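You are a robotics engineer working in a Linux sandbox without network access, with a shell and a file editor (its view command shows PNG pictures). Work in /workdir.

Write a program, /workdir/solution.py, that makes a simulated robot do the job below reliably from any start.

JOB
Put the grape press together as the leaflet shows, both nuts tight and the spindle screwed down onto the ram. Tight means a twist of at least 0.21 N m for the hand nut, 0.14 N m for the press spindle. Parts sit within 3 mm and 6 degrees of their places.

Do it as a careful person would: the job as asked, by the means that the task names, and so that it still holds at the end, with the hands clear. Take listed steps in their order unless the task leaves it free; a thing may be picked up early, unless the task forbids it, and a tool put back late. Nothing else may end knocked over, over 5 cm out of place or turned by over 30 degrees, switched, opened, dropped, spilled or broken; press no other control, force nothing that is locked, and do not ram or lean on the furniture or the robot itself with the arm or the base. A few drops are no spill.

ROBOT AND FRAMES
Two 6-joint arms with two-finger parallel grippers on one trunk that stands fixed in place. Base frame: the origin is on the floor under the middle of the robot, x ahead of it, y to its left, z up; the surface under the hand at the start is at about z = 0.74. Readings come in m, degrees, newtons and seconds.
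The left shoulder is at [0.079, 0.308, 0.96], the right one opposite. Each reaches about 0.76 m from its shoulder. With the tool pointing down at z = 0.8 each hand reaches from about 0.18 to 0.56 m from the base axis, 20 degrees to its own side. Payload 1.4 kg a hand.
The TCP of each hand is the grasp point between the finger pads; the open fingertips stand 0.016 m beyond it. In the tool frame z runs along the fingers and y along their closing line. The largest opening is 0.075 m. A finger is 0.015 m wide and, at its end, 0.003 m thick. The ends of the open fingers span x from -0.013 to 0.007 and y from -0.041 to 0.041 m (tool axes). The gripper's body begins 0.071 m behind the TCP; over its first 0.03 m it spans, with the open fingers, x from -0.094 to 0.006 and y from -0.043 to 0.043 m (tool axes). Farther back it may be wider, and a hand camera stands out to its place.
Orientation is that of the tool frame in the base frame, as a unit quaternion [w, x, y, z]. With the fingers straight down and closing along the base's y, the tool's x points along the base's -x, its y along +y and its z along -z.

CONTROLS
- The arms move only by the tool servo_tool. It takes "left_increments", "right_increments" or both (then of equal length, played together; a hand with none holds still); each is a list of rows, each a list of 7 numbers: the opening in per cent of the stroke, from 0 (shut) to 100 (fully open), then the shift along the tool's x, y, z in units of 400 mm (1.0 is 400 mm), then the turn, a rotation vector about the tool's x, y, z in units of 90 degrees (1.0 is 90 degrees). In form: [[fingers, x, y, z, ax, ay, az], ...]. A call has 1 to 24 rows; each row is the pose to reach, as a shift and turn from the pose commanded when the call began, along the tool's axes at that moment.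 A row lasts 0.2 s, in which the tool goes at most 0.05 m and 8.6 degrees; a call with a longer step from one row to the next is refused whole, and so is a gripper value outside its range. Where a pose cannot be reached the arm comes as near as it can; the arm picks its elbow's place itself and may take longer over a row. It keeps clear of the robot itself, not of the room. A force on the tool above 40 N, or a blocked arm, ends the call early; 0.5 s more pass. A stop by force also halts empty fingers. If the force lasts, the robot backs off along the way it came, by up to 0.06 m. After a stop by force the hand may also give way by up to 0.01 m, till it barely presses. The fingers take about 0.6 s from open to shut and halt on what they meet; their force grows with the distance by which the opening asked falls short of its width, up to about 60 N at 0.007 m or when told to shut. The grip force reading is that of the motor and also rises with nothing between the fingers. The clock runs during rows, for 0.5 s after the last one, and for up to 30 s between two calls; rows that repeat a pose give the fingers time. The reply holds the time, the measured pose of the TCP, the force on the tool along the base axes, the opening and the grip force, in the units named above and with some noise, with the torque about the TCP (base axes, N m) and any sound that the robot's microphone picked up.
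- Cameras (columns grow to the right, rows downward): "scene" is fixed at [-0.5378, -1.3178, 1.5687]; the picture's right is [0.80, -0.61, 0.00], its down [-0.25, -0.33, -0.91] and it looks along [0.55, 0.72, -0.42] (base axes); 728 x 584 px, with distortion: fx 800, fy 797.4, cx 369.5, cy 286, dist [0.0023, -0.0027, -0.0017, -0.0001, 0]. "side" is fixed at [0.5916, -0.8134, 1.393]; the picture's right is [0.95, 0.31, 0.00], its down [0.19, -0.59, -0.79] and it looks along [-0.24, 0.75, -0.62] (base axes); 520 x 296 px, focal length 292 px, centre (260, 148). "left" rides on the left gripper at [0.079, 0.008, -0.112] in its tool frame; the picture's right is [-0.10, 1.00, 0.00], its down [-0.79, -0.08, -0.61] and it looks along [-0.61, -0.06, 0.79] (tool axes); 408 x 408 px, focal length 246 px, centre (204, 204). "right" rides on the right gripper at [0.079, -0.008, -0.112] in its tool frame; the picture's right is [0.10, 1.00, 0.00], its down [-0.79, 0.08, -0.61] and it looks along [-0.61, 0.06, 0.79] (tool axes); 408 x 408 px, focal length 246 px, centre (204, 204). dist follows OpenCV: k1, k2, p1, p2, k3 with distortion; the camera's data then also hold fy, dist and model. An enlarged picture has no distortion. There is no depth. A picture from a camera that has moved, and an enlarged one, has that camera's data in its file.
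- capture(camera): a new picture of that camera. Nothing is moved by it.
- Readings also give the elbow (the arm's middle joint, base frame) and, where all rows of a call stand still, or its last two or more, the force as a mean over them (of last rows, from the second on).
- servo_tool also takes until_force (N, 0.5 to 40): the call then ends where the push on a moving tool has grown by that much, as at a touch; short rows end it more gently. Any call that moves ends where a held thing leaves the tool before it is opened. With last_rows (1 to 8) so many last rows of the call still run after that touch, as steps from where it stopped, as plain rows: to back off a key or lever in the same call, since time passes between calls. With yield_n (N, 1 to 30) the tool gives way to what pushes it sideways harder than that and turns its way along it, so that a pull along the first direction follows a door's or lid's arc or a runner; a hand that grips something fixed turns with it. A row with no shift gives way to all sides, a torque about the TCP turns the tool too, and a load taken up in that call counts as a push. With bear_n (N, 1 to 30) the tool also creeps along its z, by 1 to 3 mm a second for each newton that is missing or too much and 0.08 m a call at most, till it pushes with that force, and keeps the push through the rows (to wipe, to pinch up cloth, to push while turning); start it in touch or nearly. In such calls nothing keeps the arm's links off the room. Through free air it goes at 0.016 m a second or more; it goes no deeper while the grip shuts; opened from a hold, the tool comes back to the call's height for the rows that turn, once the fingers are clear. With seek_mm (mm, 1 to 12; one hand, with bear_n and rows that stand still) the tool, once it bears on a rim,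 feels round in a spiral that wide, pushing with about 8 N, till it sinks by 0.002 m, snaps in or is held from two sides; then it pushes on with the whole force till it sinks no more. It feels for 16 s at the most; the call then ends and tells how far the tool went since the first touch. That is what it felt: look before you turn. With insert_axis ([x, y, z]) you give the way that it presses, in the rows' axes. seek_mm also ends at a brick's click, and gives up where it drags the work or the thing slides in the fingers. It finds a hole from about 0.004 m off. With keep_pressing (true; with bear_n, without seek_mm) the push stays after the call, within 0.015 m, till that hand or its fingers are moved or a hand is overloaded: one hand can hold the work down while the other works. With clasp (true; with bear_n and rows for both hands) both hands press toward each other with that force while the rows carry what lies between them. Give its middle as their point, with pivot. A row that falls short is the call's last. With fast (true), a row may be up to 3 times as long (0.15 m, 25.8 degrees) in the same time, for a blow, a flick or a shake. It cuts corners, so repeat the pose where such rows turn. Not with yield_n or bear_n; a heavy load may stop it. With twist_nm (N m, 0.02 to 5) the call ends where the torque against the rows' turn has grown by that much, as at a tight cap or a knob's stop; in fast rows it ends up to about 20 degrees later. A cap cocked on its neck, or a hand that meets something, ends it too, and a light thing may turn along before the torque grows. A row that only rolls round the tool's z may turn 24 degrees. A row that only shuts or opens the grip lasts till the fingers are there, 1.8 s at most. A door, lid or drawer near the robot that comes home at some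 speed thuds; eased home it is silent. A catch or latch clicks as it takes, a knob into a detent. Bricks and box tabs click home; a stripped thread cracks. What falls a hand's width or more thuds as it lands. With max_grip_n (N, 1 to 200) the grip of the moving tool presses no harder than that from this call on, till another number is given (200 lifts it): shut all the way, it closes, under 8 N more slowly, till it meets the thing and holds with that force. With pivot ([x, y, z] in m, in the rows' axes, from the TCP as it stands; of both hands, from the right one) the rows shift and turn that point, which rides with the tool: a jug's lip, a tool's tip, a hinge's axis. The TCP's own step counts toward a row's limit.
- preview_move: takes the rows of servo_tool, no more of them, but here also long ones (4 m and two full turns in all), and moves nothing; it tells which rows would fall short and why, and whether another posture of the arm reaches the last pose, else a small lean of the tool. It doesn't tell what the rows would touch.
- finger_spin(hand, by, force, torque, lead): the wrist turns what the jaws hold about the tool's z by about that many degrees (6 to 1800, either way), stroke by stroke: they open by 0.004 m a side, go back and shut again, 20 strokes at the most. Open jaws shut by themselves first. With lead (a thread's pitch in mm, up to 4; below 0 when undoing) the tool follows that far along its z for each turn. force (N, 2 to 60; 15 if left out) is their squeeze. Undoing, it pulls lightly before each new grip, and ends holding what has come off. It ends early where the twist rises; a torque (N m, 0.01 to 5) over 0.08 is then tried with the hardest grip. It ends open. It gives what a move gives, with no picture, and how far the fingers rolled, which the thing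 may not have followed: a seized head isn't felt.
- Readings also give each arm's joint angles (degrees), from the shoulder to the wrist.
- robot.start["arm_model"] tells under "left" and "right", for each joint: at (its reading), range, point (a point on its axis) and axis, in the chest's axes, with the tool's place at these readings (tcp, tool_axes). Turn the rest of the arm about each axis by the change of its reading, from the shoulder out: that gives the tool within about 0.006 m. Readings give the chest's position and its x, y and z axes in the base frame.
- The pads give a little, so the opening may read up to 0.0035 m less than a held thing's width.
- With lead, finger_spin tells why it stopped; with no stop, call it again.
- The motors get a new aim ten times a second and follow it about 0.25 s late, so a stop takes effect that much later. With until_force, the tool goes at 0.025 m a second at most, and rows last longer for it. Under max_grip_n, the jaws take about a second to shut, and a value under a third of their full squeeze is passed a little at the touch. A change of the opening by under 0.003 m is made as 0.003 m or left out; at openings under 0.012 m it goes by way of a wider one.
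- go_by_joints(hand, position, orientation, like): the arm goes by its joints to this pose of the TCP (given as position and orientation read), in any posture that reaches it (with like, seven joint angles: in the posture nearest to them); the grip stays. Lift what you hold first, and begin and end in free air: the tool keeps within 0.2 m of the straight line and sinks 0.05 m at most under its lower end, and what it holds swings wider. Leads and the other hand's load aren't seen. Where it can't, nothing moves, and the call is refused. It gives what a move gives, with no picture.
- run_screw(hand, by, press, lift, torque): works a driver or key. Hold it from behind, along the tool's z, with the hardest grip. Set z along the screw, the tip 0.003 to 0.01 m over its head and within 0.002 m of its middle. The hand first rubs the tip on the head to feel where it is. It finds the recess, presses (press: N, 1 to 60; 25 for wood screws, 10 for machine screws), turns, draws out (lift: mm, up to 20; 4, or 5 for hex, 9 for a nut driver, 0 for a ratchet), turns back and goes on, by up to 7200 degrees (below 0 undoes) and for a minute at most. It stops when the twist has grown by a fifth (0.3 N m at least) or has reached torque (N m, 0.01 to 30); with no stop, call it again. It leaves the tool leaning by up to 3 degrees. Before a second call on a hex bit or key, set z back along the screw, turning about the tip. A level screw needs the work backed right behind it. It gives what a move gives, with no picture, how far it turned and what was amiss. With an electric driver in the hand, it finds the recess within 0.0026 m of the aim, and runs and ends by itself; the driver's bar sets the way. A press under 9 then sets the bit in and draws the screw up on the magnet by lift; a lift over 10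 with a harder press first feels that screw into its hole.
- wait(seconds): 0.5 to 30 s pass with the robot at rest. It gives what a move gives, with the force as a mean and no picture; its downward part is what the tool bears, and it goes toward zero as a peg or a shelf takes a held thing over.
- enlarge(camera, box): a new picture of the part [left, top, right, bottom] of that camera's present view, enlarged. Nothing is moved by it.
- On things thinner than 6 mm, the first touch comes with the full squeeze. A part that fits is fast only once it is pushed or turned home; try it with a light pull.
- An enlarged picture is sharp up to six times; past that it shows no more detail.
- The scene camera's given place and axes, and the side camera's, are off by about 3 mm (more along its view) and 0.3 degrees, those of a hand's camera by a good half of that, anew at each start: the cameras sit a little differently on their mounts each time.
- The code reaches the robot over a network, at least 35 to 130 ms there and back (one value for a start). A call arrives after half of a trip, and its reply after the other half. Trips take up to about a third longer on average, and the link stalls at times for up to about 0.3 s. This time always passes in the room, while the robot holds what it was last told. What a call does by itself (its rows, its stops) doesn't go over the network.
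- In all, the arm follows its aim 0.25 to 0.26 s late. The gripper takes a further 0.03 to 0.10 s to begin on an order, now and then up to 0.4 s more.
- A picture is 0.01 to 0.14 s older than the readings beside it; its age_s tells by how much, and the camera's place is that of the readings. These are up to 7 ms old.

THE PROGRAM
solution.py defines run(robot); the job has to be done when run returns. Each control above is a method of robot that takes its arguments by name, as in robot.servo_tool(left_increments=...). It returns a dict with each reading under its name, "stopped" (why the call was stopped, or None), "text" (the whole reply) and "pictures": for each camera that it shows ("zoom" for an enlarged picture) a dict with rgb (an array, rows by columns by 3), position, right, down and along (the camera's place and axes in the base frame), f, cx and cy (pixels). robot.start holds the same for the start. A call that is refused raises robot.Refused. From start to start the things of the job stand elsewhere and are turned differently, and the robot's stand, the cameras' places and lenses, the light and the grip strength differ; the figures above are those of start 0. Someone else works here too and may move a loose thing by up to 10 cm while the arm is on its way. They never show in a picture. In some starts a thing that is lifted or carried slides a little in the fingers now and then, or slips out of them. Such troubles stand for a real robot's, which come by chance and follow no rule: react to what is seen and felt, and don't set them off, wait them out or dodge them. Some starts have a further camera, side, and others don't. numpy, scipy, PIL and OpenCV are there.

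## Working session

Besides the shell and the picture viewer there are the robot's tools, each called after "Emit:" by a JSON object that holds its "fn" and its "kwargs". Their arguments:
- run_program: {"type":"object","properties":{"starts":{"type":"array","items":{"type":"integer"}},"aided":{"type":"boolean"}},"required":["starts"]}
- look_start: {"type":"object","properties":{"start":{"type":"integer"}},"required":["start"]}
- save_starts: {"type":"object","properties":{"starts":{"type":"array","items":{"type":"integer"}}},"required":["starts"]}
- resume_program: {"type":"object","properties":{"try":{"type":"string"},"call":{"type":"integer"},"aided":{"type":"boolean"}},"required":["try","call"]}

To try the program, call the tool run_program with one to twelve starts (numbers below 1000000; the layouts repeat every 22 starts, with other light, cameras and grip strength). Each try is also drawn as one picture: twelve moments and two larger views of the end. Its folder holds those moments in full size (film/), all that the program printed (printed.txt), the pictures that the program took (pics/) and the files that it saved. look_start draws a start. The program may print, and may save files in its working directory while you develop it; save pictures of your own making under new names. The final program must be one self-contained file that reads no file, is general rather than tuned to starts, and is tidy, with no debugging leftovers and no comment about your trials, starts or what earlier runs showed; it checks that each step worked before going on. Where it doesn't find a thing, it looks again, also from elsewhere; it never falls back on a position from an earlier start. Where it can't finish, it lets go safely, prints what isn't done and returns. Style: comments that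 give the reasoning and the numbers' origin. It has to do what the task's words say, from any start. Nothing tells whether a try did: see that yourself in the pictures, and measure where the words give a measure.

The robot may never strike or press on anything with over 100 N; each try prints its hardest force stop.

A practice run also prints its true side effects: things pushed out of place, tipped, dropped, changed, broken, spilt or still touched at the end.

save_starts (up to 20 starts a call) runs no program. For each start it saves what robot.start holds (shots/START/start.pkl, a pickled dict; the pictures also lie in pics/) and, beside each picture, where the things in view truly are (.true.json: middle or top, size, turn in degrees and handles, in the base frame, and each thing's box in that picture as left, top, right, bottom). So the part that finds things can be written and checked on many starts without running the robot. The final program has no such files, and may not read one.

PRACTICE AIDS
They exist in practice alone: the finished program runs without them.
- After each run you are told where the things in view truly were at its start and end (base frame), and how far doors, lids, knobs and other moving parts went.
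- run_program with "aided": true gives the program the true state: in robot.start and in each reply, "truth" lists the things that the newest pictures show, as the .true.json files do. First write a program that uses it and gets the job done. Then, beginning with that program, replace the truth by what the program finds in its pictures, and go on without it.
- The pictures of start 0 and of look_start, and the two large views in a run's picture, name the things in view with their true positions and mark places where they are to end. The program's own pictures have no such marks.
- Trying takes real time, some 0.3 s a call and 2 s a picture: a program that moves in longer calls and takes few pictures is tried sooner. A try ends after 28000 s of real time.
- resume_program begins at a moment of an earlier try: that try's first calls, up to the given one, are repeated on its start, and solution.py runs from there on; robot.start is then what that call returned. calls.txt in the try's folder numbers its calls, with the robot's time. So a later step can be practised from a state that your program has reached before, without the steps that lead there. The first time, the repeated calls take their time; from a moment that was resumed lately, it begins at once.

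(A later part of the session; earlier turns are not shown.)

```bash
cd /workdir && cat src/d_vision.py src/f_belief.py
```

```text
# ---------------------------------------------------------------------------
# Pictures: scoring and fitting a shape's pose against one picture
# ---------------------------------------------------------------------------
SLANTS = 8      # edge directions told apart when scanning


def camera_pose(picture):
    u, _, v = np.linalg.svd(np.array([picture[axis] for axis in ("right", "down", "along")]).T)
    T = shift(*picture["position"])
    T[:3, :3] = u @ v
    return T


class View:
    """A picture and what is worked out from it. Poses and points are in the camera's frame."""

    def __init__(self, rgb, focal, centre):
        self.rgb, self.focal, self.centre = np.asarray(rgb, np.float32), focal, np.asarray(centre, float)
        self.size = np.array(self.rgb.shape[1::-1])
        # Logarithms make a contrast count the same in light and shade; the 20 keeps black from being all grain.
        self.tones = cv2.GaussianBlur(np.log(self.rgb + 20), (0, 0), 0.8)
        self.blind = np.zeros(self.rgb.shape[:2], np.float32)

    @classmethod
    def of(cls, picture):
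        return cls(picture["rgb"], picture["f"], (picture["cx"] - 0.5, picture["cy"] - 0.5))

    def project(self, points):
        return self.centre + self.focal * points[..., :2] / np.maximum(points[..., 2:], 1e-3)

    def inside(self, pixels, margin=3):
        return ((pixels > margin) & (pixels < self.size - 1 - margin)).all(axis=-1)

    @cached_property
    def halved(self):
        view = View(cv2.pyrDown(self.rgb), self.focal / 2, self.centre / 2)
        view.blind = cv2.pyrDown(self.blind)
        return view

    def reduced(self, scale):
        """The picture halved until a pixel is about `scale` of the present ones."""
        return self.halved.reduced(scale / 2) if scale > 1.5 and self.size.min() > 60 else self

    @cached_property
    def gradients(self):
        return cv2.Sobel(self.tones, -1, 1, 0) / 8, cv2.Sobel(self.tones, -1, 0, 1) / 8

    @cached_property
    def grain(self):
        """The gradient that blank surfaces show."""
        return float(np.percentile(np.hypot(*map(lengths, self.gradients)), 35))

    @cached_property
    def layers(self):
        """One map of edges for each slant, then one for each stuff."""
        gx, gy = self.gradients
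        slopes = [lengths(gx * math.cos(a) + gy * math.sin(a)) for a in np.arange(SLANTS) * math.pi / SLANTS]
        layers = []
        for k, slope in enumerate(slopes):
            edges = ramp(slope - 1.3 * slopes[k - SLANTS // 2], self.grain, self.grain + 0.03) * (1 - self.blind)
            # Where edges lie all about, as on print, a match says little.
            layers.append(cv2.GaussianBlur(edges, (0, 0), 0.9) - cv2.blur(edges, (15, 15)))
        hue, saturation, value = cv2.split(cv2.cvtColor(self.rgb / 255, cv2.COLOR_RGB2HSV))
        hue = (hue + 60) % 360 - 60
        # The table stays under a saturation of 0.4 in any light; red lies round 0 degrees, wood and brass at 20 to 50.
        lit = ramp(value, 0.08, 0.16)
        red = ramp(saturation, 0.28, 0.42) * ramp(hue, 19, 12) * ramp(hue, -40, -25) * lit
        warm = ramp(saturation, 0.4, 0.52) * ramp(hue, 10, 17) * ramp(hue, 70, 58) * lit
        grey = 1 - np.maximum(red, warm)
        black = ramp(value / np.percentile(value, 92), 0.5, 0.33) * grey
        return np.array(layers + [stuff * (1 - self.blind) for stuff in (red, warm, black, grey - black, grey)], np.float32)

    @cached_property
    def padded(self):
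        return np.pad(self.layers, ((0, 0), (2 * WIDEST_SCAN,) * 2, (2 * WIDEST_SCAN,) * 2))

    def windows(self, layers, pixels, weights, reach):
        """The weighted sum of the layers' surroundings at the pixels."""
        corner = np.round(pixels).astype(int) + 2 * WIDEST_SCAN - reach
        side = 2 * reach + 1
        near = ((corner >= 0) & (corner + side <= self.size + 4 * WIDEST_SCAN)).all(axis=1)
        stack = sliding_window_view(self.padded, (side, side), axis=(1, 2))
        return np.tensordot(weights[near].astype(np.float32), stack[layers[near], corner[near, 1], corner[near, 0]], 1)

    def dots(self, radius):
        """The pixels of spots of about that radius which are darker than all round them."""
        grey = cv2.GaussianBlur(self.tones.mean(axis=2), (0, 0), 0.4 * radius)
        n = math.ceil(2 * radius)
        around = cv2.erode(grey, cv2.circle(np.zeros((2 * n + 1,) * 2, np.uint8), (n, n), n, 1))
        y, x = np.array(np.nonzero(((around > grey + 0.03 + self.grain) & (grey == cv2.erode(grey, None)))[1:-1, 1:-1])) + 1
        before, after = np.c_[grey[y, x - 1], grey[y - 1, x]], np.c_[grey[y, x + 1], grey[y + 1, x]]
        return np.c_[x, y] + (before - after) / (2 * (before + after) - 4 * grey[y, x, None] + 1e-9)

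    def edges_near(self, pixels, normals, reach):
        """How far along each normal the likeliest edge lies, and how clear it is (0 to 1)."""
        offsets = np.arange(-math.ceil(reach) - 1, math.ceil(reach) + 1.1, 0.5)
        lines = pixels[:, None] + normals[:, None] * offsets[:, None]
        along = normals[:, None, ::-1] * [1.5, -1.5]
        tones = sum(cv2.remap(self.tones, (lines + k * along).astype(np.float32), None, cv2.INTER_LINEAR,
                              borderMode=cv2.BORDER_REPLICATE) for k in (-1, 0, 1)) / 3
        slope, offsets = lengths(tones[:, 2:] - tones[:, :-2]), offsets[2:-2]
        before, here, after = slope[:, :-2], slope[:, 1:-1], slope[:, 2:]
        merit = np.minimum(here, 0.12) * (here > before) * (here >= after) * np.exp(-0.5 * (offsets / (0.6 * reach)) ** 2)
        best = np.arange(len(pixels)), merit.argmax(axis=1)
        peak = 0.25 * (before - after)[best] / np.minimum((before + after - 2 * here)[best], -1e-6)
        floor = 0.006 + 1.5 * self.grain
        return offsets[best[1]] + np.clip(peak, -0.5, 0.5), ramp(here[best], floor, floor + 0.05) * (merit[best] > 0)


WIDEST_SCAN = 24    # pixels to either side; farther searches use a reduced picture


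def trace(view, pose, points, tangents, spans):
    """Pixels, normals and lengths in pixels of edge samples."""
    pixels = view.project(apply(pose, points))
    along = view.project(apply(pose, points + tangents * spans[:, None])) - pixels
    return pixels, unit(along)[:, ::-1] * [1, -1], lengths(along)


def scan(view, shape, pose, reach, hidden=None):
    """How well edges and colours agree with the picture, for each shift of the shape across it."""
    eye = inv(pose)[:3, 3]
    points, lifted, tangents, spans, _ = shape.outline(eye, most=220)
    few = np.arange(min(len(shape.skin), 110))
    few = few[~shape.hides(shape.skin[few], eye)]
    seen = np.ones(len(points), bool)
    if hidden:
        seen, few = ~hidden(lifted), few[~hidden(shape.skin[few])]
    pixels, normals, spans = trace(view, pose, points[seen], tangents[seen], spans[seen])
    slants = np.round(np.arctan2(normals[:, 1], normals[:, 0]) / math.pi * SLANTS).astype(int) % SLANTS
    edges = view.windows(slants, pixels, spans / (spans.sum() + 1e-9), reach)
    spots = view.project(apply(pose, shape.spots[few]))
    weights = TELLING[shape.stuff[few]]
    return edges, view.windows(SLANTS + shape.stuff[few], spots, weights / (weights.sum() + 1e-9), reach)


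def shifted(view, shape, pose, scores):
    """The pose shifted across the picture to where the scores peak."""
    peak = np.array(np.unravel_index(scores.argmax(), scores.shape))[::-1] - len(scores) // 2
    return shift(*(peak * apply(pose, shape.middle)[2] / view.focal), 0) @ pose


class Fit:
    """A shape's pose fitted to a picture, from a guess whose covariance is `doubt`, or from a better `start`.

    pose      in the camera's frame
    weight    what the picture alone says of it: the inverse covariance of a step along the shape's axes
    share     how much of the outline is in view, and pixels: how long that is
    support   how much of that lies on edges of the picture
    colour    how much of the surface in view has the right colour
    """

    def __init__(self, view, shape, guess, doubt, hidden=None, start=None, reach=None):
        self.view, self.shape, self.pose = view, shape, guess if start is None else start
        self.guess, self.prior = guess, np.linalg.inv(doubt)
        self.hidden = (lambda points: hidden(apply(self.pose, points))) if hidden else None
        self.share = self.pixels = self.support = self.colour = 0.0
        self.scale = view.focal / max(apply(guess, shape.middle)[2], 0.03)
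        about_middle = adjoint(shift(*-shape.middle))
        across = guess[:2, :3] @ (about_middle @ doubt @ about_middle.T)[:3, :3] @ guess[:2, :3].T
        if self.draw_in(self.scale * (reach or math.sqrt(np.linalg.eigvalsh(across)[-1]))):
            spots = view.project(apply(self.pose, shape.spots))
            seen = view.inside(spots) & ~shape.hides(shape.skin, inv(self.pose)[:3, 3])
            if hidden:
                seen &= ~self.hidden(shape.skin)
            weights = TELLING[shape.stuff[seen]]
            x, y = np.round(spots[seen] / 2).astype(int).T
            self.colour = (weights @ view.halved.layers[SLANTS + shape.stuff[seen], y, x] + 0.7) / (weights.sum() + 1)

    @property
    def merit(self):
        return self.support + 0.5 * self.colour

    @property
    def sure(self):
        return self.support > 0.8 and self.colour > 0.7

    def draw_in(self, sigma):
        """Scans a reduced picture some `sigma` pixels round the pose, then refines it up to full size."""
        coarse = self.view.reduced(max(sigma / 6, min(sigma / 2, self.shape.radius * self.scale / 40)))
        sigma *= coarse.focal / self.view.focal
        reach = int(np.clip(3 * sigma, 2, WIDEST_SCAN))
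        edges, colour = scan(coarse, self.shape, self.pose, reach, self.hidden)
        away = np.hypot(*np.mgrid[-reach:reach + 1, -reach:reach + 1]) / (sigma + 1)
        self.pose = shifted(coarse, self.shape, self.pose, edges + 0.3 * colour - 0.008 * away ** 2)
        levels = [self.view]
        while levels[0] is not coarse:
            levels.insert(0, levels[0].halved)
        return (all(self.refine(level, (5, 4, 3, 3) if level is coarse else (3, 2.5, 2)) for level in levels)
                and self.refine(self.view, (2, 2)))

    def samples(self, view, shape):
        """The edge samples that the picture can show: points, tangents, lengths, and which are on the outline."""
        points, lifted, tangents, spans, outer = shape.outline(inv(self.pose)[:3, 3])
        pixels, _, drawn = trace(view, self.pose, points, tangents, spans)
        seen = view.inside(pixels) & (apply(self.pose, points)[:, 2] > 0.02)
        if self.hidden:
            seen[seen] = ~self.hidden(lifted[seen])
        self.share, self.pixels = spans[seen].sum() / (spans.sum() + 1e-9), drawn[seen].sum()
        return points[seen], tangents[seen], spans[seen], outer[seen]

    def step(self, view, points, normals, off, weights):
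        """A Gauss-Newton step that moves the points by `off` pixels along their normals."""
        seen_at = apply(self.pose, points)
        depthward = -(normals * seen_at[:, :2]).sum(axis=1) / seen_at[:, 2]
        slope = (np.c_[normals, depthward] * view.focal / seen_at[:, 2:]) @ self.pose[:3, :3]
        J = np.c_[slope, np.cross(points, slope)]
        self.weight, self.pull = J.T @ (J * weights[:, None]), J.T @ (weights * off)
        step = np.linalg.solve(self.weight + self.prior, self.pull + self.prior @ step_to(self.pose, self.guess))
        self.pose, self.pull = moved(self.pose, step), self.pull - self.weight @ step

    def refine(self, view, reaches):
        """Draws the outline onto the nearest edges."""
        points, tangents, spans, outer = self.samples(view, self.shape)
        if len(points) < 8:
            return False
        for reach in reaches:
            pixels, normals, drawn = trace(view, self.pose, points, tangents, spans)
            off, clear = view.edges_near(pixels, normals, reach)
            # Eight pixels of clear edge count as one measurement good to a pixel.
            counts = np.minimum(drawn / 8, 1)
            self.step(view, points, normals, off, counts * clear / (1 + (off / (0.4 * reach)) ** 2))
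        slack = 0.1 * MM * self.scale
        on_edge = ramp(clear, 0, 0.4) * ramp(np.abs(off), 1.8 + slack, 0.9 + slack)
        # Two faces of one colour may meet without a trace, so a missing inner edge counts little.
        counts = counts * np.where(outer, 1, 0.35)
        self.support = counts @ on_edge / counts.sum() if view is self.view else 0.0
        return True


class SieveFit(Fit):
    """The dish's rim is faint and doubled, but its holes are crisp. They lie on circles, whatever its turn."""

    def draw_in(self, sigma):
        view = self.view
        points, tangents, spans, _ = self.samples(view, SIEVE)
        holes = view.dots(SIEVE_HOLE * MM * self.scale)
        if len(points) < 60 or not len(holes):
            return len(points) >= 60
        pitch = 1.2 * MM * self.scale
        steps = np.arange(-(count := min(math.ceil(3 * sigma / pitch), 20)), count + 1) * pitch
        shifts = np.stack(np.meshgrid(steps, steps), axis=-1)
        tree = KDTree(view.project(apply(self.pose, points)))
        away = tree.query(holes - shifts[:, :, None], distance_upper_bound=2 * pitch)[0]
        scores = np.exp(-(away / pitch) ** 2).sum(axis=-1) - 0.3 * (lengths(shifts) / (sigma + pitch)) ** 2
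        self.pose = shift(*shifts.reshape(-1, 2)[scores.argmax()] / self.scale, 0) @ self.pose
        points, tangents, spans, _ = self.samples(view, SIEVE)
        if len(points) < 60:
            return False
        for reach in np.array([2, 1.5, 1, 0.7, 0.7]) * MM * self.scale:
            pixels, normals, _ = trace(view, self.pose, points, tangents, spans)
            away, k = KDTree(pixels).query(holes)
            off, near = ((holes - pixels[k]) * normals[k]).sum(axis=1), away < 2 * reach
            self.step(view, points[k], normals[k], off, 4 * near / (1 + (off / (0.5 * reach)) ** 2))
        # Each circle has six holes more than the last, so they are 2 pi / 6 circle steps apart.
        expected = spans.sum() / (SIEVE_STEP * MM * math.tau / 6)
        self.support = min(1.0, (near & (np.abs(off) < reach)).sum() / (0.85 * expected))
        return True


# ---------------------------------------------------------------------------
# One Kalman filter holds the errors of the arms, the cameras and the things together. The
# readings are off by millimetres and degrees, so every picture also calibrates the arm.
# ---------------------------------------------------------------------------
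class Frame:
    """A pose relative to a parent frame (None: the base), known to within a small step along its own axes."""

    def __init__(self, belief, parent, local, doubt):
        self.belief, self.parent, self.local = belief, parent, local
        self.terms = belief.add(self, doubt)

    @property
    def pose(self):
        return self.local if self.parent is None else self.parent.pose @ self.local

    def motions(self):
        """How each of the filter's terms would move this frame, told in the base frame."""
        M = self.belief.motions(self.parent)
        M[:, self.terms] += adjoint(self.pose)
        return M

    def correct(self, error):
        self.local = moved(self.local, error)


class Hand(Frame):
    """Where an arm's tool truly is: each joint's reading is off by a fixed part and one that wanders with posture."""

    FIXED, WANDER, BACKLASH = 1.2 * DEG, 0.2 * DEG, 0.03 * DEG

    def __init__(self, belief, arm):
        super().__init__(belief, None, None, np.diag(np.repeat([self.FIXED, self.WANDER], 6)) ** 2)
        self.arm, self.errors, self.aged_at = arm, np.zeros(12), arm.q

    @property
    def offset(self):
        return self.errors[:6] + self.errors[6:]

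    @property
    def q(self):
        return self.arm.q + self.offset

    @property
    def pose(self):
        return self.arm.tool(self.q)

    def motions(self):
        M = self.belief.motions(None)
        M[:, self.terms] = np.tile(adjoint(shift(*self.pose[:3, 3])) @ self.arm.jacobian(self.q), 2)
        return M

    def correct(self, error):
        self.errors += error

    def age(self):
        """Forgets the wandering part as far as the arm has moved; a joint that has stirred may have backlash."""
        travel = np.abs(self.arm.q - self.aged_at)
        self.aged_at = self.arm.q
        kept = math.exp(-norm(travel) / (120 * DEG))
        terms, P = np.arange(self.terms.start + 6, self.terms.stop), self.belief.doubt
        self.errors[6:] *= kept
        P[terms] *= kept
        P[:, terms] *= kept
        P[terms, terms] += (1 - kept ** 2) * self.WANDER ** 2 + np.minimum(travel / 4, self.BACKLASH) ** 2


class Belief:
    def __init__(self):
        self.frames, self.doubt = [], np.zeros((0, 0))

    def add(self, frame, doubt):
        terms = slice(len(self.doubt), len(self.doubt) + len(doubt))
        self.doubt = np.pad(self.doubt, (0, len(doubt)))
        self.doubt[terms, terms] = doubt
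        self.frames.append(frame)
        return terms

    def motions(self, frame):
        return np.zeros((6, len(self.doubt))) if frame is None else frame.motions()

    def between(self, frame, other):
        """The frame's pose in the other's, and how the filter's terms move it along its own axes."""
        pose = frame.pose
        H = adjoint(inv(pose)) @ (frame.motions() - self.motions(other))
        return pose if other is None else inv(other.pose) @ pose, H

    def doubt_between(self, frame, other):
        H = self.between(frame, other)[1]
        return H @ self.doubt @ H.T

    def loosen(self, frame, doubt):
        self.doubt[frame.terms, frame.terms] += doubt

    def restart(self, frame, parent, local, doubt):
        frame.parent, frame.local = parent, local
        self.doubt[frame.terms] = self.doubt[:, frame.terms] = 0
        self.loosen(frame, doubt)

    def attach(self, frame, parent):
        """Lets the frame ride on another parent from now on."""
        local, H = self.between(frame, parent)
        frame.parent, frame.local = parent, local
        change = np.eye(len(self.doubt))
        change[frame.terms] = H
        self.doubt = change @ self.doubt @ change.T

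    def fuse(self, frame, other, pose, weight, pull=0):
        """Takes in that the frame lies at `pose` in the other's, with that inverse covariance."""
        total = np.zeros(len(self.doubt))
        for _ in range(2):
            expected, H = self.between(frame, other)
            gain = self.doubt @ H.T @ np.linalg.inv(np.eye(6) + weight @ H @ self.doubt @ H.T)
            errors = gain @ (weight @ (step_to(expected, pose) + H @ total) + pull)
            for each in self.frames:
                each.correct((errors - total)[each.terms])
            total = errors
        self.doubt -= gain @ weight @ H @ self.doubt
        self.doubt = (self.doubt + self.doubt.T) / 2
```

```bash
cd /workdir && cat src/g_world.py
```

```text
# ---------------------------------------------------------------------------
# The world: finding the things and keeping track of them
# ---------------------------------------------------------------------------
ARM_REACH = 0.80        # nothing of the job lies farther from both shoulders
HALF_TURN = turn(Z * math.pi)
FINEST = 4000           # pixels a metre; the shapes aren't true enough for larger pictures


def along_own(pose, doubt, axes):
    """A covariance given along other axes and about their origin, told along the pose's own."""
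    A = adjoint(inv(pose) @ axes)
    return A @ doubt @ A.T


class Thing(Frame):
    def __init__(self, belief, kind):
        super().__init__(belief, None, UPRIGHT, np.zeros((6, 6)))
        self.kind, self.shape = kind, kind.shape
        self.known = False      # whether it has been found, and not lost since
        self.socket = None      # the place that it sits in, unless that is the bare table

    @property
    def middle(self):
        return apply(self.pose, self.shape.middle)

    @property
    def held(self):
        return self.known and isinstance(self.parent, Hand)

    @property
    def place(self):
        """Where it is, as a Socket with the way out of it."""
        if self.socket:
            return Socket(self.parent, self.kind, inv(self.parent.pose) @ self.kind.stance(self.pose),
                          self.socket.stops / MM, self.socket.guided)
        return Socket(None, self.kind, self.kind.stance(self.pose))

    @property
    def grip(self):
        """The Grip that it is truly held in, with a round thing's roll taken out."""
        pose = inv(self.local)
        roll = math.atan2(pose[0, 1], pose[1, 1]) * self.kind.round
        return Grip(turn(Z * roll) @ pose, self.parent.arm.opening)

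    def play(self, mm, degrees):
        """The covariance of sliding so far: any way in the fingers, else across the table."""
        if not self.held:
            mm, degrees = (X + Y) * mm, Z * degrees
        return along_own(self.pose, spread(mm, degrees), shift(*self.middle))


class Socket:
    """A place for a kind of part: on the press, in a holder or, with no owner, on the table.

    `stops` are the points on the way in (mm along its x and upward) at which to look and correct. A
    `guided` part is led by a rod or hole from the last stop on.
    """

    def __init__(self, owner, kind, local, stops=((0, 25), (0, 2)), guided=False):
        self.owner, self.kind, self.local, self.guided = owner, kind, local, guided
        self.stops = np.array(stops) * MM

    @property
    def pose(self):
        return self.owner.pose @ self.local if self.owner else self.local

    @property
    def way(self):
        """The stops as shifts in the base frame."""
        return self.stops @ (self.pose[:3, [0, 2]].T if self.owner else np.array([X, Z]))

    def miss(self, thing):
        """The step from this place to the thing, leaving out turns that make no difference."""
        step = min((step_to(self.pose @ S, thing.pose) for S in self.kind.turns), key=lambda s: norm(s[3:]))
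        step[5] *= not self.kind.round
        return step


class Camera(Frame):
    def __init__(self, belief, hand, picture):
        self.given = inv(hand.arm.read) @ camera_pose(picture)
        super().__init__(belief, hand, self.given, spread(2, 0.25))
        self.name, self.whole = hand.arm.side, View.of(picture)


class World:
    def __init__(self, robot):
        self.robot, self.belief = robot, Belief()
        self.hands = [Hand(self.belief, Arm(robot, side)) for side in ("left", "right")]
        self.cameras = {hand: Camera(self.belief, hand, robot.start["pictures"][hand.arm.side]) for hand in self.hands}
        self.things = [Thing(self.belief, kind) for kind in KINDS for _ in range(kind.count)]
        self.trunk = trunk_shape(), shift(*robot.start["chest position"])
        holder, stand = self.one(HOLDER), self.one(TUBE_STAND)
        self.racks = [Socket(stand, TUBE, shift(0, y * MM, PEG_FOOT * MM), [(0, PEG_TOP - PEG_FOOT + 4)], True)
                      for y in (-PEG_Y, PEG_Y)]
        self.racks += [Socket(holder, STAPLE, shift(x * MM, 0, (HOLDER_TOP - LEG) * MM), [(0, LEG + 4)], True)
                       for x in STAPLE_HOLES]
        self.racks += [Socket(holder, SPINDLE, shift(SPINDLE_HOLE * MM, 0, 4 * MM), [(0, HOLDER_TOP)], True)]

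    def all(self, kind):
        return [thing for thing in self.things if thing.kind is kind]

    def one(self, kind):
        return self.all(kind)[0]

    def known(self, but=()):
        return [thing for thing in self.things if thing.known and thing not in but]

    def sitter(self, socket):
        return next((thing for thing in self.known() if thing.socket is socket), None)

    # --- pictures

    def picture(self, camera, points=None):
        """A new View: the whole picture, or enlarged to the given points in the base frame."""
        if points is None:
            picture = self.robot.capture(camera=camera.name)["pictures"][camera.name]
        else:
            whole, points = camera.whole, apply(inv(camera.pose), points)
            pixels = np.clip(whole.project(points), 0, whole.size)
            low, high = pixels.min(axis=0), pixels.max(axis=0)
            least = max(1 / 6, whole.focal / max(points[:, 2].mean(), 0.1) / FINEST)
            size = np.floor(whole.size * np.clip(((high - low) / whole.size).max(), least, 1))
            corner = np.round(np.clip((low + high - size) / 2, 0, whole.size - size))
            box = [int(v) for v in (*corner, *(corner + size))]
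            picture = self.robot.enlarge(camera=camera.name, box=box)["pictures"]["zoom"]
        # The camera's place has more digits than the hand's reading.
        arm = camera.parent.arm
        arm.read = camera_pose(picture) @ inv(camera.given)
        arm.q = arm.joints(arm.read)
        for hand in self.hands:
            hand.age()
        return View.of(picture)

    def robot_balls(self, camera):
        """The balls of both arms in a camera's frame, without those round the camera itself."""
        centres, radii = map(np.concatenate, zip(*(hand.arm.balls(hand.q, hand.arm.opening) for hand in self.hands)))
        centres = apply(inv(camera.pose), centres)
        ahead = centres[:, 2] > radii + 0.012
        return centres[ahead], radii[ahead] + 0.8 * MM

    def cover(self, camera, shape, pose, but=()):
        """A test of which points (camera's frame) on a shape are hidden by the robot or by other things."""
        middle, to_camera = apply(pose, shape.middle), inv(camera.pose)

        def in_the_way(centres, radii):
            along = np.clip(centres @ middle / (middle @ middle), 0, 1)
            return lengths(centres - along[..., None] * middle) < radii + shape.radius + 0.03

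        centres, radii = self.robot_balls(camera)
        near = in_the_way(centres, radii)
        centres, radii = centres[near], radii[near]
        solids = [(thing.shape, to_camera @ thing.pose) for thing in self.known(but)]
        solids = [(s, inv(T)) for s, T in solids if in_the_way(apply(T, s.middle), s.extent)]

        def hidden(points):
            along = np.clip(points @ centres.T / (points ** 2).sum(axis=1)[:, None], 0, 1)
            covered = (lengths(centres - along[..., None] * points[:, None]) < radii).any(axis=1)
            for solid, T in solids:
                covered |= solid.hides(apply(T, points), T[:3, 3])
            return covered
        return hidden

    def fit(self, view, camera, thing, extra=0, near=None):
        """The best Fit of a thing, searched for as widely as it is in doubt and by `extra` more, or just `near` a pose."""
        guess, shape = inv(camera.pose) @ thing.pose, thing.shape
        doubt = self.belief.doubt_between(thing, camera) + extra
        start, reach = (guess, None) if near is None else (near, 1.5 * MM)
        hidden = self.cover(camera, shape, start, [thing])
        if thing.kind is DISH and view.focal / norm(start[:3, 3]) > 800:     # its holes are then 3 pixels wide
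            return SieveFit(view, shape, guess, doubt, hidden, start)
        # A fit draws in turns of some 4 degrees; where more is in doubt, it starts from several.
        turning = doubt[3:, 3:] * (np.outer(X + Y, X + Y) if thing.kind.round else 1)
        variances, axes = np.linalg.eigh(turning)
        count = min(int(2 * math.sqrt(variances[-1]) / (5 * DEG)), 5)
        turns = [axes[:, -1] * k * 5 * DEG for k in range(-count, count + 1)]
        lobed = thing.kind.round and thing.kind.period and doubt[5, 5] > (5 * DEG) ** 2
        rolls = np.arange(-2, 2) * thing.kind.period / 4 * DEG if lobed else [0]
        fits = [Fit(view, shape, guess, doubt, hidden, start @ turn(v, shape.middle) @ turn(Z * roll), reach)
                for v, roll in itertools.product(turns, rolls)]
        return max(fits, key=lambda fit: fit.merit)

    def take(self, fit, frame, camera):
        """Takes a Fit into the filter. Shapes and edges are true only to tenths of a mm, and less in depth."""
        middle = shift(*fit.shape.middle)
        sight = (inv(middle) @ inv(fit.pose))[:3, 3]
        floor = spread(0.15, 0.15 + 0.02 / fit.shape.radius)
        floor[:3, :3] += np.outer(sight, sight) * (0.002 + 0.12 * MM / fit.shape.radius) ** 2
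        soften = np.linalg.inv(np.eye(6) + fit.weight @ along_own(UPRIGHT, floor, middle))
        weight = soften @ fit.weight
        step = step_to(inv(camera.pose) @ frame.pose, fit.pose)
        surprise = step @ np.linalg.solve(np.eye(6) + weight @ self.belief.doubt_between(frame, camera), weight) @ step
        if surprise > 25 and isinstance(frame, Thing):
            # Five times the doubt: the thing has moved, and the arm mustn't be blamed for it.
            step = adjoint(inv(middle)) @ step
            self.belief.loosen(frame, frame.play(norm(step[:3]) / MM, norm(step[3:]) / DEG))
        self.belief.fuse(frame, camera, fit.pose, weight, soften @ fit.pull)

    def track(self, view, camera, thing):
        """Measures a thing in a picture. True if it was seen, False if it is plainly gone, else None."""
        points = apply(inv(camera.pose) @ thing.pose, thing.shape.skin)
        if not (view.inside(view.project(points)) & (points[:, 2] > 0.02)).any():
            return None
        fit = self.fit(view, camera, thing, spread(0.7, 0.5))
        if thing.kind is DISH and not isinstance(fit, SieveFit):
            return None
        plain = fit.share > 0.6 or (thing.held and fit.share > 0.25)
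        if plain and not fit.sure:
            wider = self.fit(view, camera, thing, thing.play(6, 7) + spread(0.7, 0.5))
            fit = wider if wider.merit > fit.merit + 0.1 and wider.support > 0.7 else fit
        if fit.pixels > 50 and fit.support > 0.58 and fit.colour > 0.55:
            self.take(fit, thing, camera)
            return True
        near = norm(points.mean(axis=0)) < 0.38
        return False if plain and near and (fit.support < 0.4 or fit.colour < 0.4) else None

    def see_fingers(self, view, camera):
        """Finds how the camera truly sits on its hand, from the fingers in its picture."""
        hand, shape = camera.parent, fingers_shape(camera.parent.arm.opening)
        guess = inv(camera.local)
        solids = [(thing.shape, inv(thing.pose) @ camera.pose) for thing in self.known()]
        fit = Fit(view, shape, guess, self.belief.doubt_between(hand, camera) + spread(0.3, 0.1),
                  lambda points: np.any([s.hides(apply(T, points), T[:3, 3]) for s, T in solids] + [points[:, 2] < 0], axis=0))
        if fit.support > 0.7 and fit.share > 0.7:
            self.take(fit, hand, camera)

    def look(self, hand, things=(), closely=None):
        """Measures all that the hand's camera shows, then `things` again, enlarged to the points `closely`.

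        Returns those of them that were seen. Loose things that are plainly gone are forgotten.
        """
        camera = self.cameras[hand]
        view = self.picture(camera)
        if not any(thing.held for thing in self.things):
            self.see_fingers(view, camera)
        seen = set()
        for thing in self.known():
            # The same view errs the same way again, so older pictures mustn't outweigh the newest.
            self.belief.loosen(thing, thing.play(0.2, 0.2) if thing.held else thing.play(0.1, 0.03))
            found = self.track(view, camera, thing)
            seen |= {thing} if found else set()
            if found is False and not thing.held and not thing.socket:
                thing.known = False
        if closely is not None:
            view = self.picture(camera, closely)
            seen |= {thing for thing in things if thing.known and self.track(view, camera, thing)}
        return seen

    # --- searching

    def clashes(self, kind, pose, camera):
        """Whether a thing at this pose would lie inside a known one, or mostly behind them."""
        points, eye = apply(pose, kind.shape.spots[:80]), camera.pose[:3, 3]
        inside, behind = np.zeros((2, len(points)), bool)
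        for other in self.known():
            T = inv(other.pose)
            if norm(other.middle - pose[:3, 3]) < other.shape.extent + 2 * kind.shape.radius + 0.2:
                inside |= other.shape.distance(apply(T, points)) < 1.5 * MM
                behind |= other.shape.hides(apply(T, points), apply(T, eye))
        return inside.mean() > 0.15 or behind.mean() > 0.6

    def propose(self, view, camera, kind):
        """Poses on the table at which the picture suggests a thing of this kind, the likeliest first."""
        shape, to_camera, eye = kind.shape, inv(camera.pose), camera.pose[:3, 3]
        pitch = max(0.04, 0.6 * shape.radius)
        poses = kind.lying(12 if shape.radius > 0.04 else 20)
        cells = np.array([(x, y, 0) for x in np.arange(-0.4, 0.95, pitch) for y in np.arange(-1.1, 1.1, pitch)])
        away = np.min([lengths((cells - hand.arm.base)[:, :2]) for hand in self.hands], axis=0)
        cells = cells[away < ARM_REACH + shape.extent / 2]
        middles = apply(to_camera, cells + apply(poses[0], shape.middle))
        scales = view.focal / np.maximum(middles[:, 2], 1e-3)
        shown = view.inside(view.project(middles), -scales[:, None] * pitch / 2)
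        shown &= (middles[:, 2] > 0.12) & (lengths(middles) < 0.8)
        found = []
        for cell, middle, scale in zip(cells[shown], middles[shown], scales[shown]):
            level = view.reduced(shape.radius * scale / 26)
            scale *= level.focal / view.focal
            reach = min(math.ceil(0.62 * pitch * scale), WIDEST_SCAN)
            near = int(reach + 0.7 * shape.radius * scale)
            x, y = np.maximum(np.round(level.project(middle)).astype(int) - near, 0)
            around = level.layers[:, y:y + 2 * near, x:x + 2 * near]
            cue = around[SLANTS + kind.stuff] * (around[:SLANTS].max(axis=0) > 0.3 if kind.stuff >= PALE else 1)
            if cue.sum() < 0.08 * (shape.radius * scale) ** 2:
                continue
            for pose in poses:
                guess = to_camera @ shift(*cell) @ pose
                edges, colour = scan(level, shape, guess, reach)
                scores = edges + 0.4 * colour
                found.append((scores.max(), pose, shifted(level, shape, guess, scores)))
        proposals = []
        for score, pose, guess in sorted(found, key=lambda entry: -entry[0])[:80]:
            middle, ray = apply(pose, shape.middle), apply(camera.pose @ guess, shape.middle) - eye
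            pose = shift(*(eye + ray * (middle - eye)[2] / ray[2] - middle)) @ pose
            again = any(norm(gap(pose, other) * [1, 1, 1, 0.1, 0.1, 0.1]) < 0.012 for other in proposals)
            if score > 0.45 and len(proposals) < 8 and not again and not self.clashes(kind, pose, camera):
                proposals.append(pose)
        return proposals

    def suppose(self, thing, pose, socket=None, mm=8, degrees=4):
        """Starts the thing's estimate afresh, in a socket or on the table, free to have slid and turned so far."""
        owner = socket and socket.owner
        thing.socket = socket
        self.belief.restart(thing, owner, inv(owner.pose) @ pose if owner else pose, spread(0.3, 0.3))
        rolling = spread(0, Z * 20 * thing.kind.round)
        self.belief.loosen(thing, rolling + (spread(1, 1) if socket else thing.play(mm, degrees)))

    def search(self, hand):
        """Looks in the hand's picture for the things that are missing."""
        camera = self.cameras[hand]
        view = self.picture(camera)
        for centre, radius in zip(*self.robot_balls(camera)):
            cv2.circle(view.blind, np.round(view.project(centre)).astype(int).tolist(),
                       int(view.focal * radius / centre[2]) + 2, 1.0, -1)
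        for kind in KINDS:
            missing = [thing for thing in self.all(kind) if not thing.known]
            # A tube on its peg looks like one on the table farther off, so its stand has to be known first.
            if not missing or (kind is TUBE and not self.one(TUBE_STAND).known):
                continue
            options = [(s.pose, s) for s in self.racks if s.kind is kind and s.owner.known and not self.sitter(s)]
            options += [(pose, None) for pose in self.propose(view, camera, kind)]
            hints = []
            for pose, socket in options:
                self.suppose(missing[0], pose, socket)
                fit = self.fit(view, camera, missing[0])
                # A corner of one white block looks like a corner of the other.
                whole = fit.share > (0.85 if kind in (HOLDER, TUBE_STAND) else 0.5)
                if whole and fit.support > 0.65 and fit.colour > 0.6:
                    hints.append((fit, pose, socket))
            hints.sort(key=lambda hint: -hint[0].merit)
            while hints and missing:
                first = hints[0][0].pose
                rivals = [hint for hint in hints if norm(np.cross(unit(apply(first, kind.shape.middle)),
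                                                                  apply(hint[0].pose, kind.shape.middle))) < 0.03]
                hints = [hint for hint in hints if not any(hint is rival for rival in rivals)]
                if not self.clashes(kind, camera.pose @ first, camera) and self.confirm(missing[0], camera, rivals):
                    missing.pop(0)

    def confirm(self, thing, camera, rivals):
        """Accepts the best of rival readings of one spot, if an enlarged picture bears it out."""
        corners = apply(camera.pose @ rivals[0][0].pose, thing.shape.skin)
        view = self.picture(camera, np.vstack([corners + 0.006, corners - 0.006]))
        closer = []
        for fit, pose, socket in rivals[:5]:
            self.suppose(thing, pose, socket)
            closer.append((self.fit(view, camera, thing, near=fit.pose), pose, socket))
        fit, pose, socket = max(closer, key=lambda hint: hint[0].merit + 0.1 * bool(hint[2]))
        if thing.kind in (PAN, HOLDER):
            # Only a spout or some holes tell these from their half turn.
            self.suppose(thing, pose @ HALF_TURN)
            turned = self.fit(view, camera, thing, near=fit.pose @ HALF_TURN)
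            if abs(turned.support - fit.support) < 0.03:
                return False
            fit, pose = (turned, pose @ HALF_TURN) if turned.support > fit.support else (fit, pose)
        thing.known = fit.support > 0.7 and fit.colour > 0.6
        if thing.known:
            self.suppose(thing, pose, socket, 50, 20)
            self.take(fit, thing, camera)
        return thing.known
```

```bash
cd /workdir && cat src/h_plan.py src/i_work.py
```

```text
# ---------------------------------------------------------------------------
# Planning: which hand takes a part how, where it changes grip, and how the arm gets there
# ---------------------------------------------------------------------------
ROOM = 20 * MM          # kept on the way; the arm strays by up to half as much from its path
GAP = 12 * MM           # how much wider than a part the fingers open
REACH_IN = 35 * MM      # from this far back the fingers go in straight
REGRIP = 2.5            # the cost of setting a part down and taking it up again


class Trouble(Exception):
    """A step didn't work out. The job takes stock and tries it again."""


class Surroundings:
    """All that an arm has to keep clear of, leaving out the things in `but`."""

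    def __init__(self, world, hand, but=()):
        self.hand = hand
        self.solids = [world.trunk] + [(thing.shape, thing.pose) for thing in world.known(but) if not thing.held]
        other = next(h for h in world.hands if h is not hand)
        self.other = [balls[FINGERS:] for balls in other.arm.balls(other.q, other.arm.opening)]

    def balls(self, q, opening):
        """The arm's balls; those of body and links, which were measured more coarsely, are made larger."""
        centres, radii = self.hand.arm.balls(q, opening)
        return centres, radii + np.where(np.arange(len(radii)) < FINGERS, 0, radii / 5)

    @staticmethod
    def distance(centres, radii, solids):
        """The least distance of each set of balls from the solids, up to a little over ROOM."""
        least = np.full(centres.shape[:-1], 1.5 * ROOM)
        radii = np.broadcast_to(radii, least.shape)
        for shape, pose in solids:
            local = apply(inv(pose), centres)
            near = np.maximum(shape.bounds[0] - local, local - shape.bounds[1]).max(axis=-1) < radii + least
            least[near] = np.minimum(least[near], shape.distance(local[near]) - radii[near])
        return least.min(axis=-1)

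    def clearance(self, q, opening, held=None):
        """How far the arm and what it holds are from everything else, for a stack of postures."""
        centres, radii = self.balls(q, opening)
        apart = (lengths(centres[:, FINGERS:, None] - self.other[0]) - self.other[1]).min(axis=-1) - radii[FINGERS:]
        if held:
            T = self.hand.arm.tool(q) @ held.local
            centres = np.concatenate([centres, held.shape.skin @ T[:, :3, :3].swapaxes(1, 2) + T[:, None, :3, 3]], axis=1)
            radii = np.r_[radii, np.zeros(len(held.shape.skin))]
        return np.minimum.reduce([self.distance(centres, radii, self.solids), apart.min(axis=-1),
                                  (centres[..., 2] - radii).min(axis=-1) - TABLE])

    def path(self, goal, opening, held=None):
        """Postures to go through from the present one to the goal: straight if that is clear, else by higher ones."""
        arm, ends = self.hand.arm, np.array([self.hand.q, goal])
        raised = [(1 - share) * ends[0] + share * ends[1] + np.array([0, -back, fold, back - fold - tip, 0, 0]) * DEG
                  for share in (0, 0.5, 1) for back in (6, 14, 28, 45) for fold in (-12, 5, 25) for tip in (0, 20)]
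        nodes = np.vstack([ends, np.clip(raised, LOWEST + 3 * DEG, HIGHEST - 3 * DEG)])
        tight, places = self.clearance(ends, opening, held), arm.tool(ends)[:, :3, 3]

        def clear(q, room):
            # Next to its ends the way may be as narrow as they are.
            away = lengths(arm.tool(q)[:, None, :3, 3] - places)
            return self.clearance(q, opening, held) > np.minimum(room, (tight - 1.5 * MM + 0.15 * away).min(axis=1))

        for room in (ROOM, ROOM / 2):
            free = nodes[clear(nodes, room)]
            costs = lengths((free[:, None] - free) * [1, 1, 1, 0.6, 0.5, 0.3]) + 0.2
            tried = set()
            while len(tried) < 150:
                total, before = shortest_path(costs, indices=0, return_predecessors=True)
                if total[1] == np.inf:
                    break
                way = [1]
                while way[0]:
                    way.insert(0, before[way[0]])
                legs = [leg for leg in zip(way, way[1:]) if leg not in tried]
                if not legs:
                    return list(free[way[1:]])
                i, j = legs[0]
                tried.add((i, j))
                if not clear(np.linspace(free[i], free[j], 3 + int(norm(free[j] - free[i]) / (2.5 * DEG))), room).all():
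                    costs[i, j] = costs[j, i] = np.inf
        raise Trouble(f"the {arm.side} arm finds no clear way")


class Planner:
    def __init__(self, world):
        self.world = world

    def rate(self, hand, thing, place, grips, roughly=False, spare=1.0):
        """The cost of each grip on the thing at a place, for each of its equal turns; inf where it won't do.

        `roughly` asks only whether the arm reaches; `spare` scales the margins asked for.
        """
        tools = place.pose @ thing.kind.turns @ np.array([grip.pose for grip in grips])[:, None]
        # The pads are to lie beside the part, not over and under it.
        askew = np.abs(tools[..., 2, 1])
        costs = np.where(askew < 0.6, 4 * askew + [[grip.cost] for grip in grips], np.inf)
        fit = np.nonzero(costs < np.inf)
        # The empty hand comes and goes along its fingers, the part along the place's way.
        poses = [tools[fit] @ shift(0, 0, -back) for back in ((0,) if roughly else (0, 0.4 * REACH_IN, REACH_IN))]
        poses += [shift(*stop) @ tools[fit] for stop in place.way[:1 if roughly else None]]
        q = hand.arm.joints(np.stack(poses, axis=1))
        loose = slack(q - hand.offset).min(axis=1)
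        # A stretched arm is softer, and a wrist bent far sideways follows less well.
        stretch = ramp(q[:, 0, 2], 75 * DEG, LOWEST[2]) + (q[:, 0, 4] / HIGHEST[4]) ** 2
        own = np.where(loose > spare * 2.5 * DEG, stretch + 2 * ramp(loose, 14 * DEG, 2.5 * DEG) ** 2, np.inf)
        if not roughly:
            around = Surroundings(self.world, hand, [thing])
            widths = np.array([grip.width for grip in grips])[fit[0]]
            for width in set(widths):
                some = (widths == width) & (own < np.inf)
                centres, radii = around.balls(q[some], width + GAP)
                room = around.distance(centres, radii, around.solids).min(axis=1, initial=1)
                # The open fingers also have to get past the part itself, which looks the same at every turn.
                itself = around.distance(centres[:, :3], radii, [(thing.shape, place.pose)]).min(axis=1, initial=1)
                table = (centres[:, 0, :, 2] - radii).min(axis=1, initial=1) - TABLE
                own[some] += np.where(np.minimum.reduce([room, itself, table]) > (spare - 0.5) * 3 * MM,
                                      3 * ramp(room, 14 * MM, 0) ** 2, np.inf)
        costs[fit] += own
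        return costs

    def spare_places(self, thing):
        """Where the thing can be set down between grips: in its holder, or on the table amid the other things."""
        kind, others = thing.kind, self.world.known([thing])
        places = [rack for rack in self.world.racks
                  if rack.kind is kind and rack.owner.known and self.world.sitter(rack) in (None, thing)]
        points = np.vstack([apply(other.pose, other.shape.skin) for other in self.world.known() if not other.held])
        table = cv2.convexHull(points[points[:, 2] < TABLE + 0.03, :2].astype(np.float32))
        cells = np.array([(x, y, 0) for x in np.arange(0.22, 0.66, 0.035) for y in np.arange(-0.45, 0.75, 0.035)
                          if cv2.pointPolygonTest(table, (float(x), float(y)), True) > 0.6 * kind.shape.radius])
        solids = [(other.shape, other.pose) for other in others]
        for pose in kind.lying(30, kind.rests[:1]):
            room = Surroundings.distance(apply(pose, kind.shape.skin[:60]) + cells[:, None], 0, solids)
            places += [Socket(None, kind, shift(*cell) @ pose) for cell in cells[room > ROOM]]
        return places

    def takes(self, thing, shunned):
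        """For each hand and grip: the cost of taking the thing where it is, and the Grip to go in with."""
        place, grips, found = thing.place, thing.kind.grips, []
        for hand in self.world.hands:
            found += zip(self.rate(hand, thing, place, grips).min(axis=1), grips)
        if min(cost for cost, _ in found) > 4:
            for k, (hand, grip) in enumerate(itertools.product(self.world.hands, grips)):
                costs = self.rate(hand, thing, place, grip.makeshifts, spare=0.6).min(axis=1) + 1
                if costs.min() < found[k][0]:
                    found[k] = costs.min(), grip.makeshifts[costs.argmin()]
        return [(cost + 4 * shunned.count((hand, grip.square)), grip)
                for (cost, grip), hand in zip(found, np.repeat(self.world.hands, len(grips)))]

    def route(self, thing, goal, shunned=()):
        """The first leg of the best way to the goal: the hand, its Grip, the place to go to, and the whole cost.

        Each pair in `shunned` is a hand and a Grip that have failed on this thing.
        """
        kind, hands = thing.kind, self.world.hands
        holds = list(itertools.product(hands, kind.grips))
        if thing.held:
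            first = [(np.inf, None)] * len(holds) + [(0, thing.grip)]
            holds.append((thing.parent, thing.grip))
        else:
            first = self.takes(thing, list(shunned))

        def row(place, roughly):
            costs = [self.rate(hand, thing, place, kind.grips, roughly).min(axis=1) for hand in hands]
            if thing.held:
                # A part that is in the hand already is worth narrower margins.
                costs.append(self.rate(thing.parent, thing, place, [holds[-1][1]], roughly, 0.4).min(axis=1))
            return np.concatenate(costs) + (place is not goal) * (REGRIP + kind.wobble * (place.owner is None)) / 2

        taking = np.array([cost for cost, _ in first])
        places, costs = [goal], row(goal, False)[None]
        if (taking + costs[0]).min() > taking.min() + costs[0].min() + REGRIP or np.isinf(taking + costs[0]).all():
            places += self.spare_places(thing)
            costs = np.array([costs[0]] + [row(place, True) for place in places[1:]])
        # Places are checked for room only once the best way leads through them.
        checked = np.arange(len(places)) == 0
        while True:
            onward, steps = np.where(np.arange(len(places)) == 0, 0, np.inf), []
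            for _ in range(3):
                totals = costs + onward[:, None]
                by_hold = totals.min(axis=0)
                steps.append((totals.argmin(axis=0), (costs + by_hold).argmin(axis=1)))
                onward[1:] = (costs + by_hold).min(axis=1)[1:]
            hold, total = (taking + by_hold).argmin(), (taking + by_hold).min()
            if total == np.inf:
                raise Trouble(f"no hand gets the {kind.name} to its place")
            way = [steps[-1][0][hold]]
            for next_place, next_hold in steps[-2::-1]:
                way.append(next_place[next_hold[way[-1]]] if way[-1] else 0)
            if checked[way].all():
                return holds[hold][0], first[hold][1], places[way[0]], total
            for k in way:
                if not checked[k]:
                    costs[k], checked[k] = row(places[k], False), True
            # The longer the search, the more an unchecked place has to promise.
            costs[~checked] += 0.01


# ---------------------------------------------------------------------------
# What a hand can do
# ---------------------------------------------------------------------------
FULL_GRIP = 200         # as max_grip_n, no limit
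PARKED = 62, 0.2, 1.03, 10
# Heading outward from the shoulder (degrees), distance, height and the tool's lean. At these heights
# the fingers pass over the tallest thing, the leaflet, whose top is at 1.0 m.
LOOKOUTS = ([(-25, 0.22, 1.0, 0), (-62, 0.24, 1.0, 3), (-45, 0.38, 1.05, 22), (-8, 0.38, 1.05, 22),
             (30, 0.38, 1.05, 22), (25, 0.22, 1.0, 0)],
            [(70, 0.22, 1.0, 0), (110, 0.2, 1.0, 0), (68, 0.38, 1.05, 22), (10, 0.47, 1.05, 25), (-28, 0.47, 1.05, 25),
             (-60, 0.36, 1.03, 12), (-40, 0.19, 1.0, -8), (0, 0.18, 1.0, -8)])


class Worker:
    def __init__(self, world, planner, hand):
        self.world, self.planner, self.hand, self.arm = world, planner, hand, hand.arm
        self.parked = False

    @property
    def held(self):
        return next((thing for thing in self.world.known() if thing.parent is self.hand), None)

    # --- moving

    def run(self, path, pace=1.0, **options):
        """Goes through true postures. Only a stop that was asked for is returned; any other is Trouble."""
        self.parked = False
        stopped = self.arm.follow(np.asarray(path) - self.hand.offset, pace, **options)
        if stopped and not options:
            raise Trouble(f"the {self.arm.side} arm was stopped: {stopped}")
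        return stopped

    def slide(self, T, step=10 * MM):
        """Takes the tool straight to a pose, by `step` a row."""
        way = gap(self.hand.pose, T)
        count = math.ceil(max(norm(way[:3]), 0.15 * norm(way[3:]), 1e-6) / step)
        path = self.arm.joints(np.array([nudged(self.hand.pose, way * (k + 1) / count) for k in range(count)]))
        if slack(path[-1] - self.hand.offset) < -2 * DEG:
            raise Trouble(f"the {self.arm.side} arm doesn't reach")
        self.run(path)

    def settle(self, T, within, tip=(0, 0, 0)):
        self.arm.settle(self.arm.joints(T) - self.hand.offset, within, tip)

    def travel(self, q):
        held = self.held
        for via in Surroundings(self.world, self.hand).path(q, max(self.arm.opening, self.arm.width), held):
            self.run([via], 0.7 if held else 1.0)

    def roomy(self, T):
        """The nearest pose over T, straight up or up toward the shoulder, that has room to come and go."""
        inward = unit((self.arm.base - T[:3, 3]) * (X + Y))
        around, best = Surroundings(self.world, self.hand), []
        for way in (Z, Z + 0.5 * inward, Z + 1.5 * inward):
            rises = np.arange(0, 0.12, 0.008) / norm(way)
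            poses = np.array([shift(*way * rise) @ T for rise in rises])
            q = self.arm.joints(poses)
            room = around.clearance(q, max(self.arm.opening, self.arm.width), self.held)
            reached = slack(q - self.hand.offset) > min(2 * DEG, slack(q[0] - self.hand.offset) - DEG)
            passable = np.minimum.accumulate(reached & (room > min(room[0], 5 * MM) - 1.5 * MM))
            best += zip(np.minimum(room, ROOM)[passable] - 0.05 * rises[passable] * norm(way) ** 2, poses[passable])
        return max(best, key=lambda entry: entry[0])[1]

    def rise(self):
        T = self.roomy(self.hand.pose)
        if norm(gap(self.hand.pose, T)) > 4 * MM:
            self.slide(T)

    def go_to(self, heading, distance, height, lean):
        yaw = self.arm.sign * heading * DEG
        place = self.arm.base[:2] + distance * radial(yaw / DEG)[:2]
        self.travel(self.arm.joints(placed(*place, height, yaw) @ turn(Y * (180 - lean) * DEG)))

    def park(self):
        if not self.parked:
            self.rise()
            self.go_to(*PARKED)
            self.parked = True

    # --- looking

    def study(self, thing, place=None):
        """Measures a thing closely, and with it what it is to be put on."""
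        points = apply(thing.pose, thing.shape.skin)
        wanted = [thing] + ([other for other in self.world.known() if place.owner in (other, other.parent)]
                            if place and place.owner else [])
        if place and place.guided:
            points = np.vstack([points, points - Z * 0.02])
        seen = self.world.look(self.hand, wanted, np.vstack([points + 0.012, points - 0.012]))
        if thing not in seen and thing.held:
            # It may have swung about the line between the pads.
            self.world.belief.loosen(thing, along_own(thing.pose, spread((4, 1, 4), (3, 12, 3)), self.hand.pose))
            seen = self.world.look(self.hand, wanted, np.vstack([points + 0.025, points - 0.025]))
        if thing not in seen or (place and place.owner and place.owner not in seen):
            raise Trouble(f"the {(place.owner if thing in seen else thing).kind.name} isn't seen where it should be")

    # --- taking and putting

    def best_turn(self, thing, place, grip):
        costs = self.planner.rate(self.hand, thing, place, [grip], spare=0.3)[0]
        if costs.min() == np.inf:
            raise Trouble(f"no room for the hand at the {thing.kind.name}")
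        return thing.kind.turns[costs.argmin()]

    def reach_for(self, thing, grip, spin):
        """Brings the open fingers round a thing. `spin` is the one of its equal turns to take it by."""
        def target(back):
            return thing.place.pose @ spin @ grip.pose @ shift(0, 0, -back)

        planned, known = target(0), self.world.known()
        self.arm.width = min(grip.width + GAP, STROKE)
        self.travel(self.arm.joints(self.roomy(target(REACH_IN))))
        self.study(thing)
        if len(self.world.known()) < len(known) or norm(gap(planned, target(0)) * [1, 1, 1, 0.1, 0.1, 0.1]) > 20 * MM:
            raise Trouble("something has been moved")
        self.slide(target(0.6 * REACH_IN))
        self.settle(target(0.6 * REACH_IN), 1.2 * MM)
        self.study(thing)
        self.slide(target(0), 5 * MM)
        self.settle(target(0), 1.0 * MM)

    def pick(self, thing, grip):
        place, belief = thing.place, self.world.belief
        spin = self.best_turn(thing, place, grip)
        self.reach_for(thing, grip, spin)
        self.arm.fingers(0, max_grip_n=FULL_GRIP)
        if abs(self.arm.opening - grip.square.width + 1.5 * MM) > 5 * MM:
            self.let_go(grip.width)
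            raise Trouble(f"the fingers didn't shut on the {thing.kind.name} as they should")
        # The pads bring the part to their middle and square it up; along them it stays where it was.
        error = inv(thing.place.pose @ spin @ grip.square.pose) @ self.hand.pose
        squared = np.r_[error[:3, 3], turn_of(error)] * [0, 1, 0, 1, 0, 1]
        belief.attach(thing, self.hand)
        thing.local, thing.socket = moved(UPRIGHT, squared) @ thing.local, None
        doubt = spread(1, (2.5, 2, 2.5)) + np.outer(squared, squared) / 3
        belief.loosen(thing, along_own(thing.pose, doubt, self.hand.pose))
        self.arm.load_changed()
        start = self.hand.pose
        for stop in place.way[::-1]:
            if norm(stop) > 10 * MM:
                self.slide(shift(*stop) @ start, 8 * MM)
        self.rise()
        self.study(thing)

    def let_go(self, width):
        """Opens the fingers and draws them back."""
        self.arm.relax()
        self.arm.fingers(width + GAP)
        self.arm.load_changed()
        self.slide(self.hand.pose @ shift(0, 0, -REACH_IN), 7 * MM)

    def put(self, thing, place):
        spin = self.best_turn(thing, place, thing.grip)

        def target(stop):
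            return shift(*stop) @ place.pose @ spin @ thing.grip.pose

        def line_up(stop, within):
            for _ in range(4):
                if norm(gap(self.hand.pose, target(stop))[:3]) > 4 * MM:
                    self.slide(target(stop), 8 * MM)
                self.settle(target(stop), within * 0.7, thing.local[:3, 3])
                self.study(thing, place)
                off = gap(self.hand.pose @ inv(thing.grip.pose), shift(*stop) @ place.pose @ spin)
                if norm(off[:2]) + thing.shape.radius * abs(off[5]) < within and abs(off[2]) < 2 * MM:
                    break

        self.travel(self.arm.joints(self.roomy(target(place.way[0]))))
        self.study(thing, place)
        for stop in place.way[:-1]:
            line_up(stop, 2 * MM if place.owner else 5 * MM)
        last = place.way[-1]
        for miss in (0, 0, X, -X, Y, -Y):
            line_up(last + miss * MM, 0.8 * MM if place.owner else 3 * MM)
            if self.lower(target(0 * Z + miss * MM), last):
                break
            self.slide(target(last), 5 * MM)
        else:
            raise Trouble(f"the {thing.kind.name} doesn't go down into its place")
        belief, width = self.world.belief, thing.grip.width
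        belief.attach(thing, place.owner)
        thing.socket = place if place.owner else None
        belief.loosen(thing, spread(1.5, 1.5))
        self.let_go(width)
        self.study(thing, place)
        self.rise()

    def lower(self, T, way):
        """Lowers a part from `way` over its place until it is seated. The arm is soft, so if the part is held
        up the tool just lags behind, with a push of about a newton for every 3 mm."""
        height = norm(way)
        for left in [*np.arange(height - 16 * MM, 0, -30 * MM), -4 * MM]:
            self.slide(shift(*unit(way) * left) @ T, 5 * MM if 0 < left < height - 20 * MM else 3 * MM)
            if self.hand.pose[2, 3] - T[2, 3] > max(left, -3.5 * MM) + 7 * MM:
                return False
        return True
```

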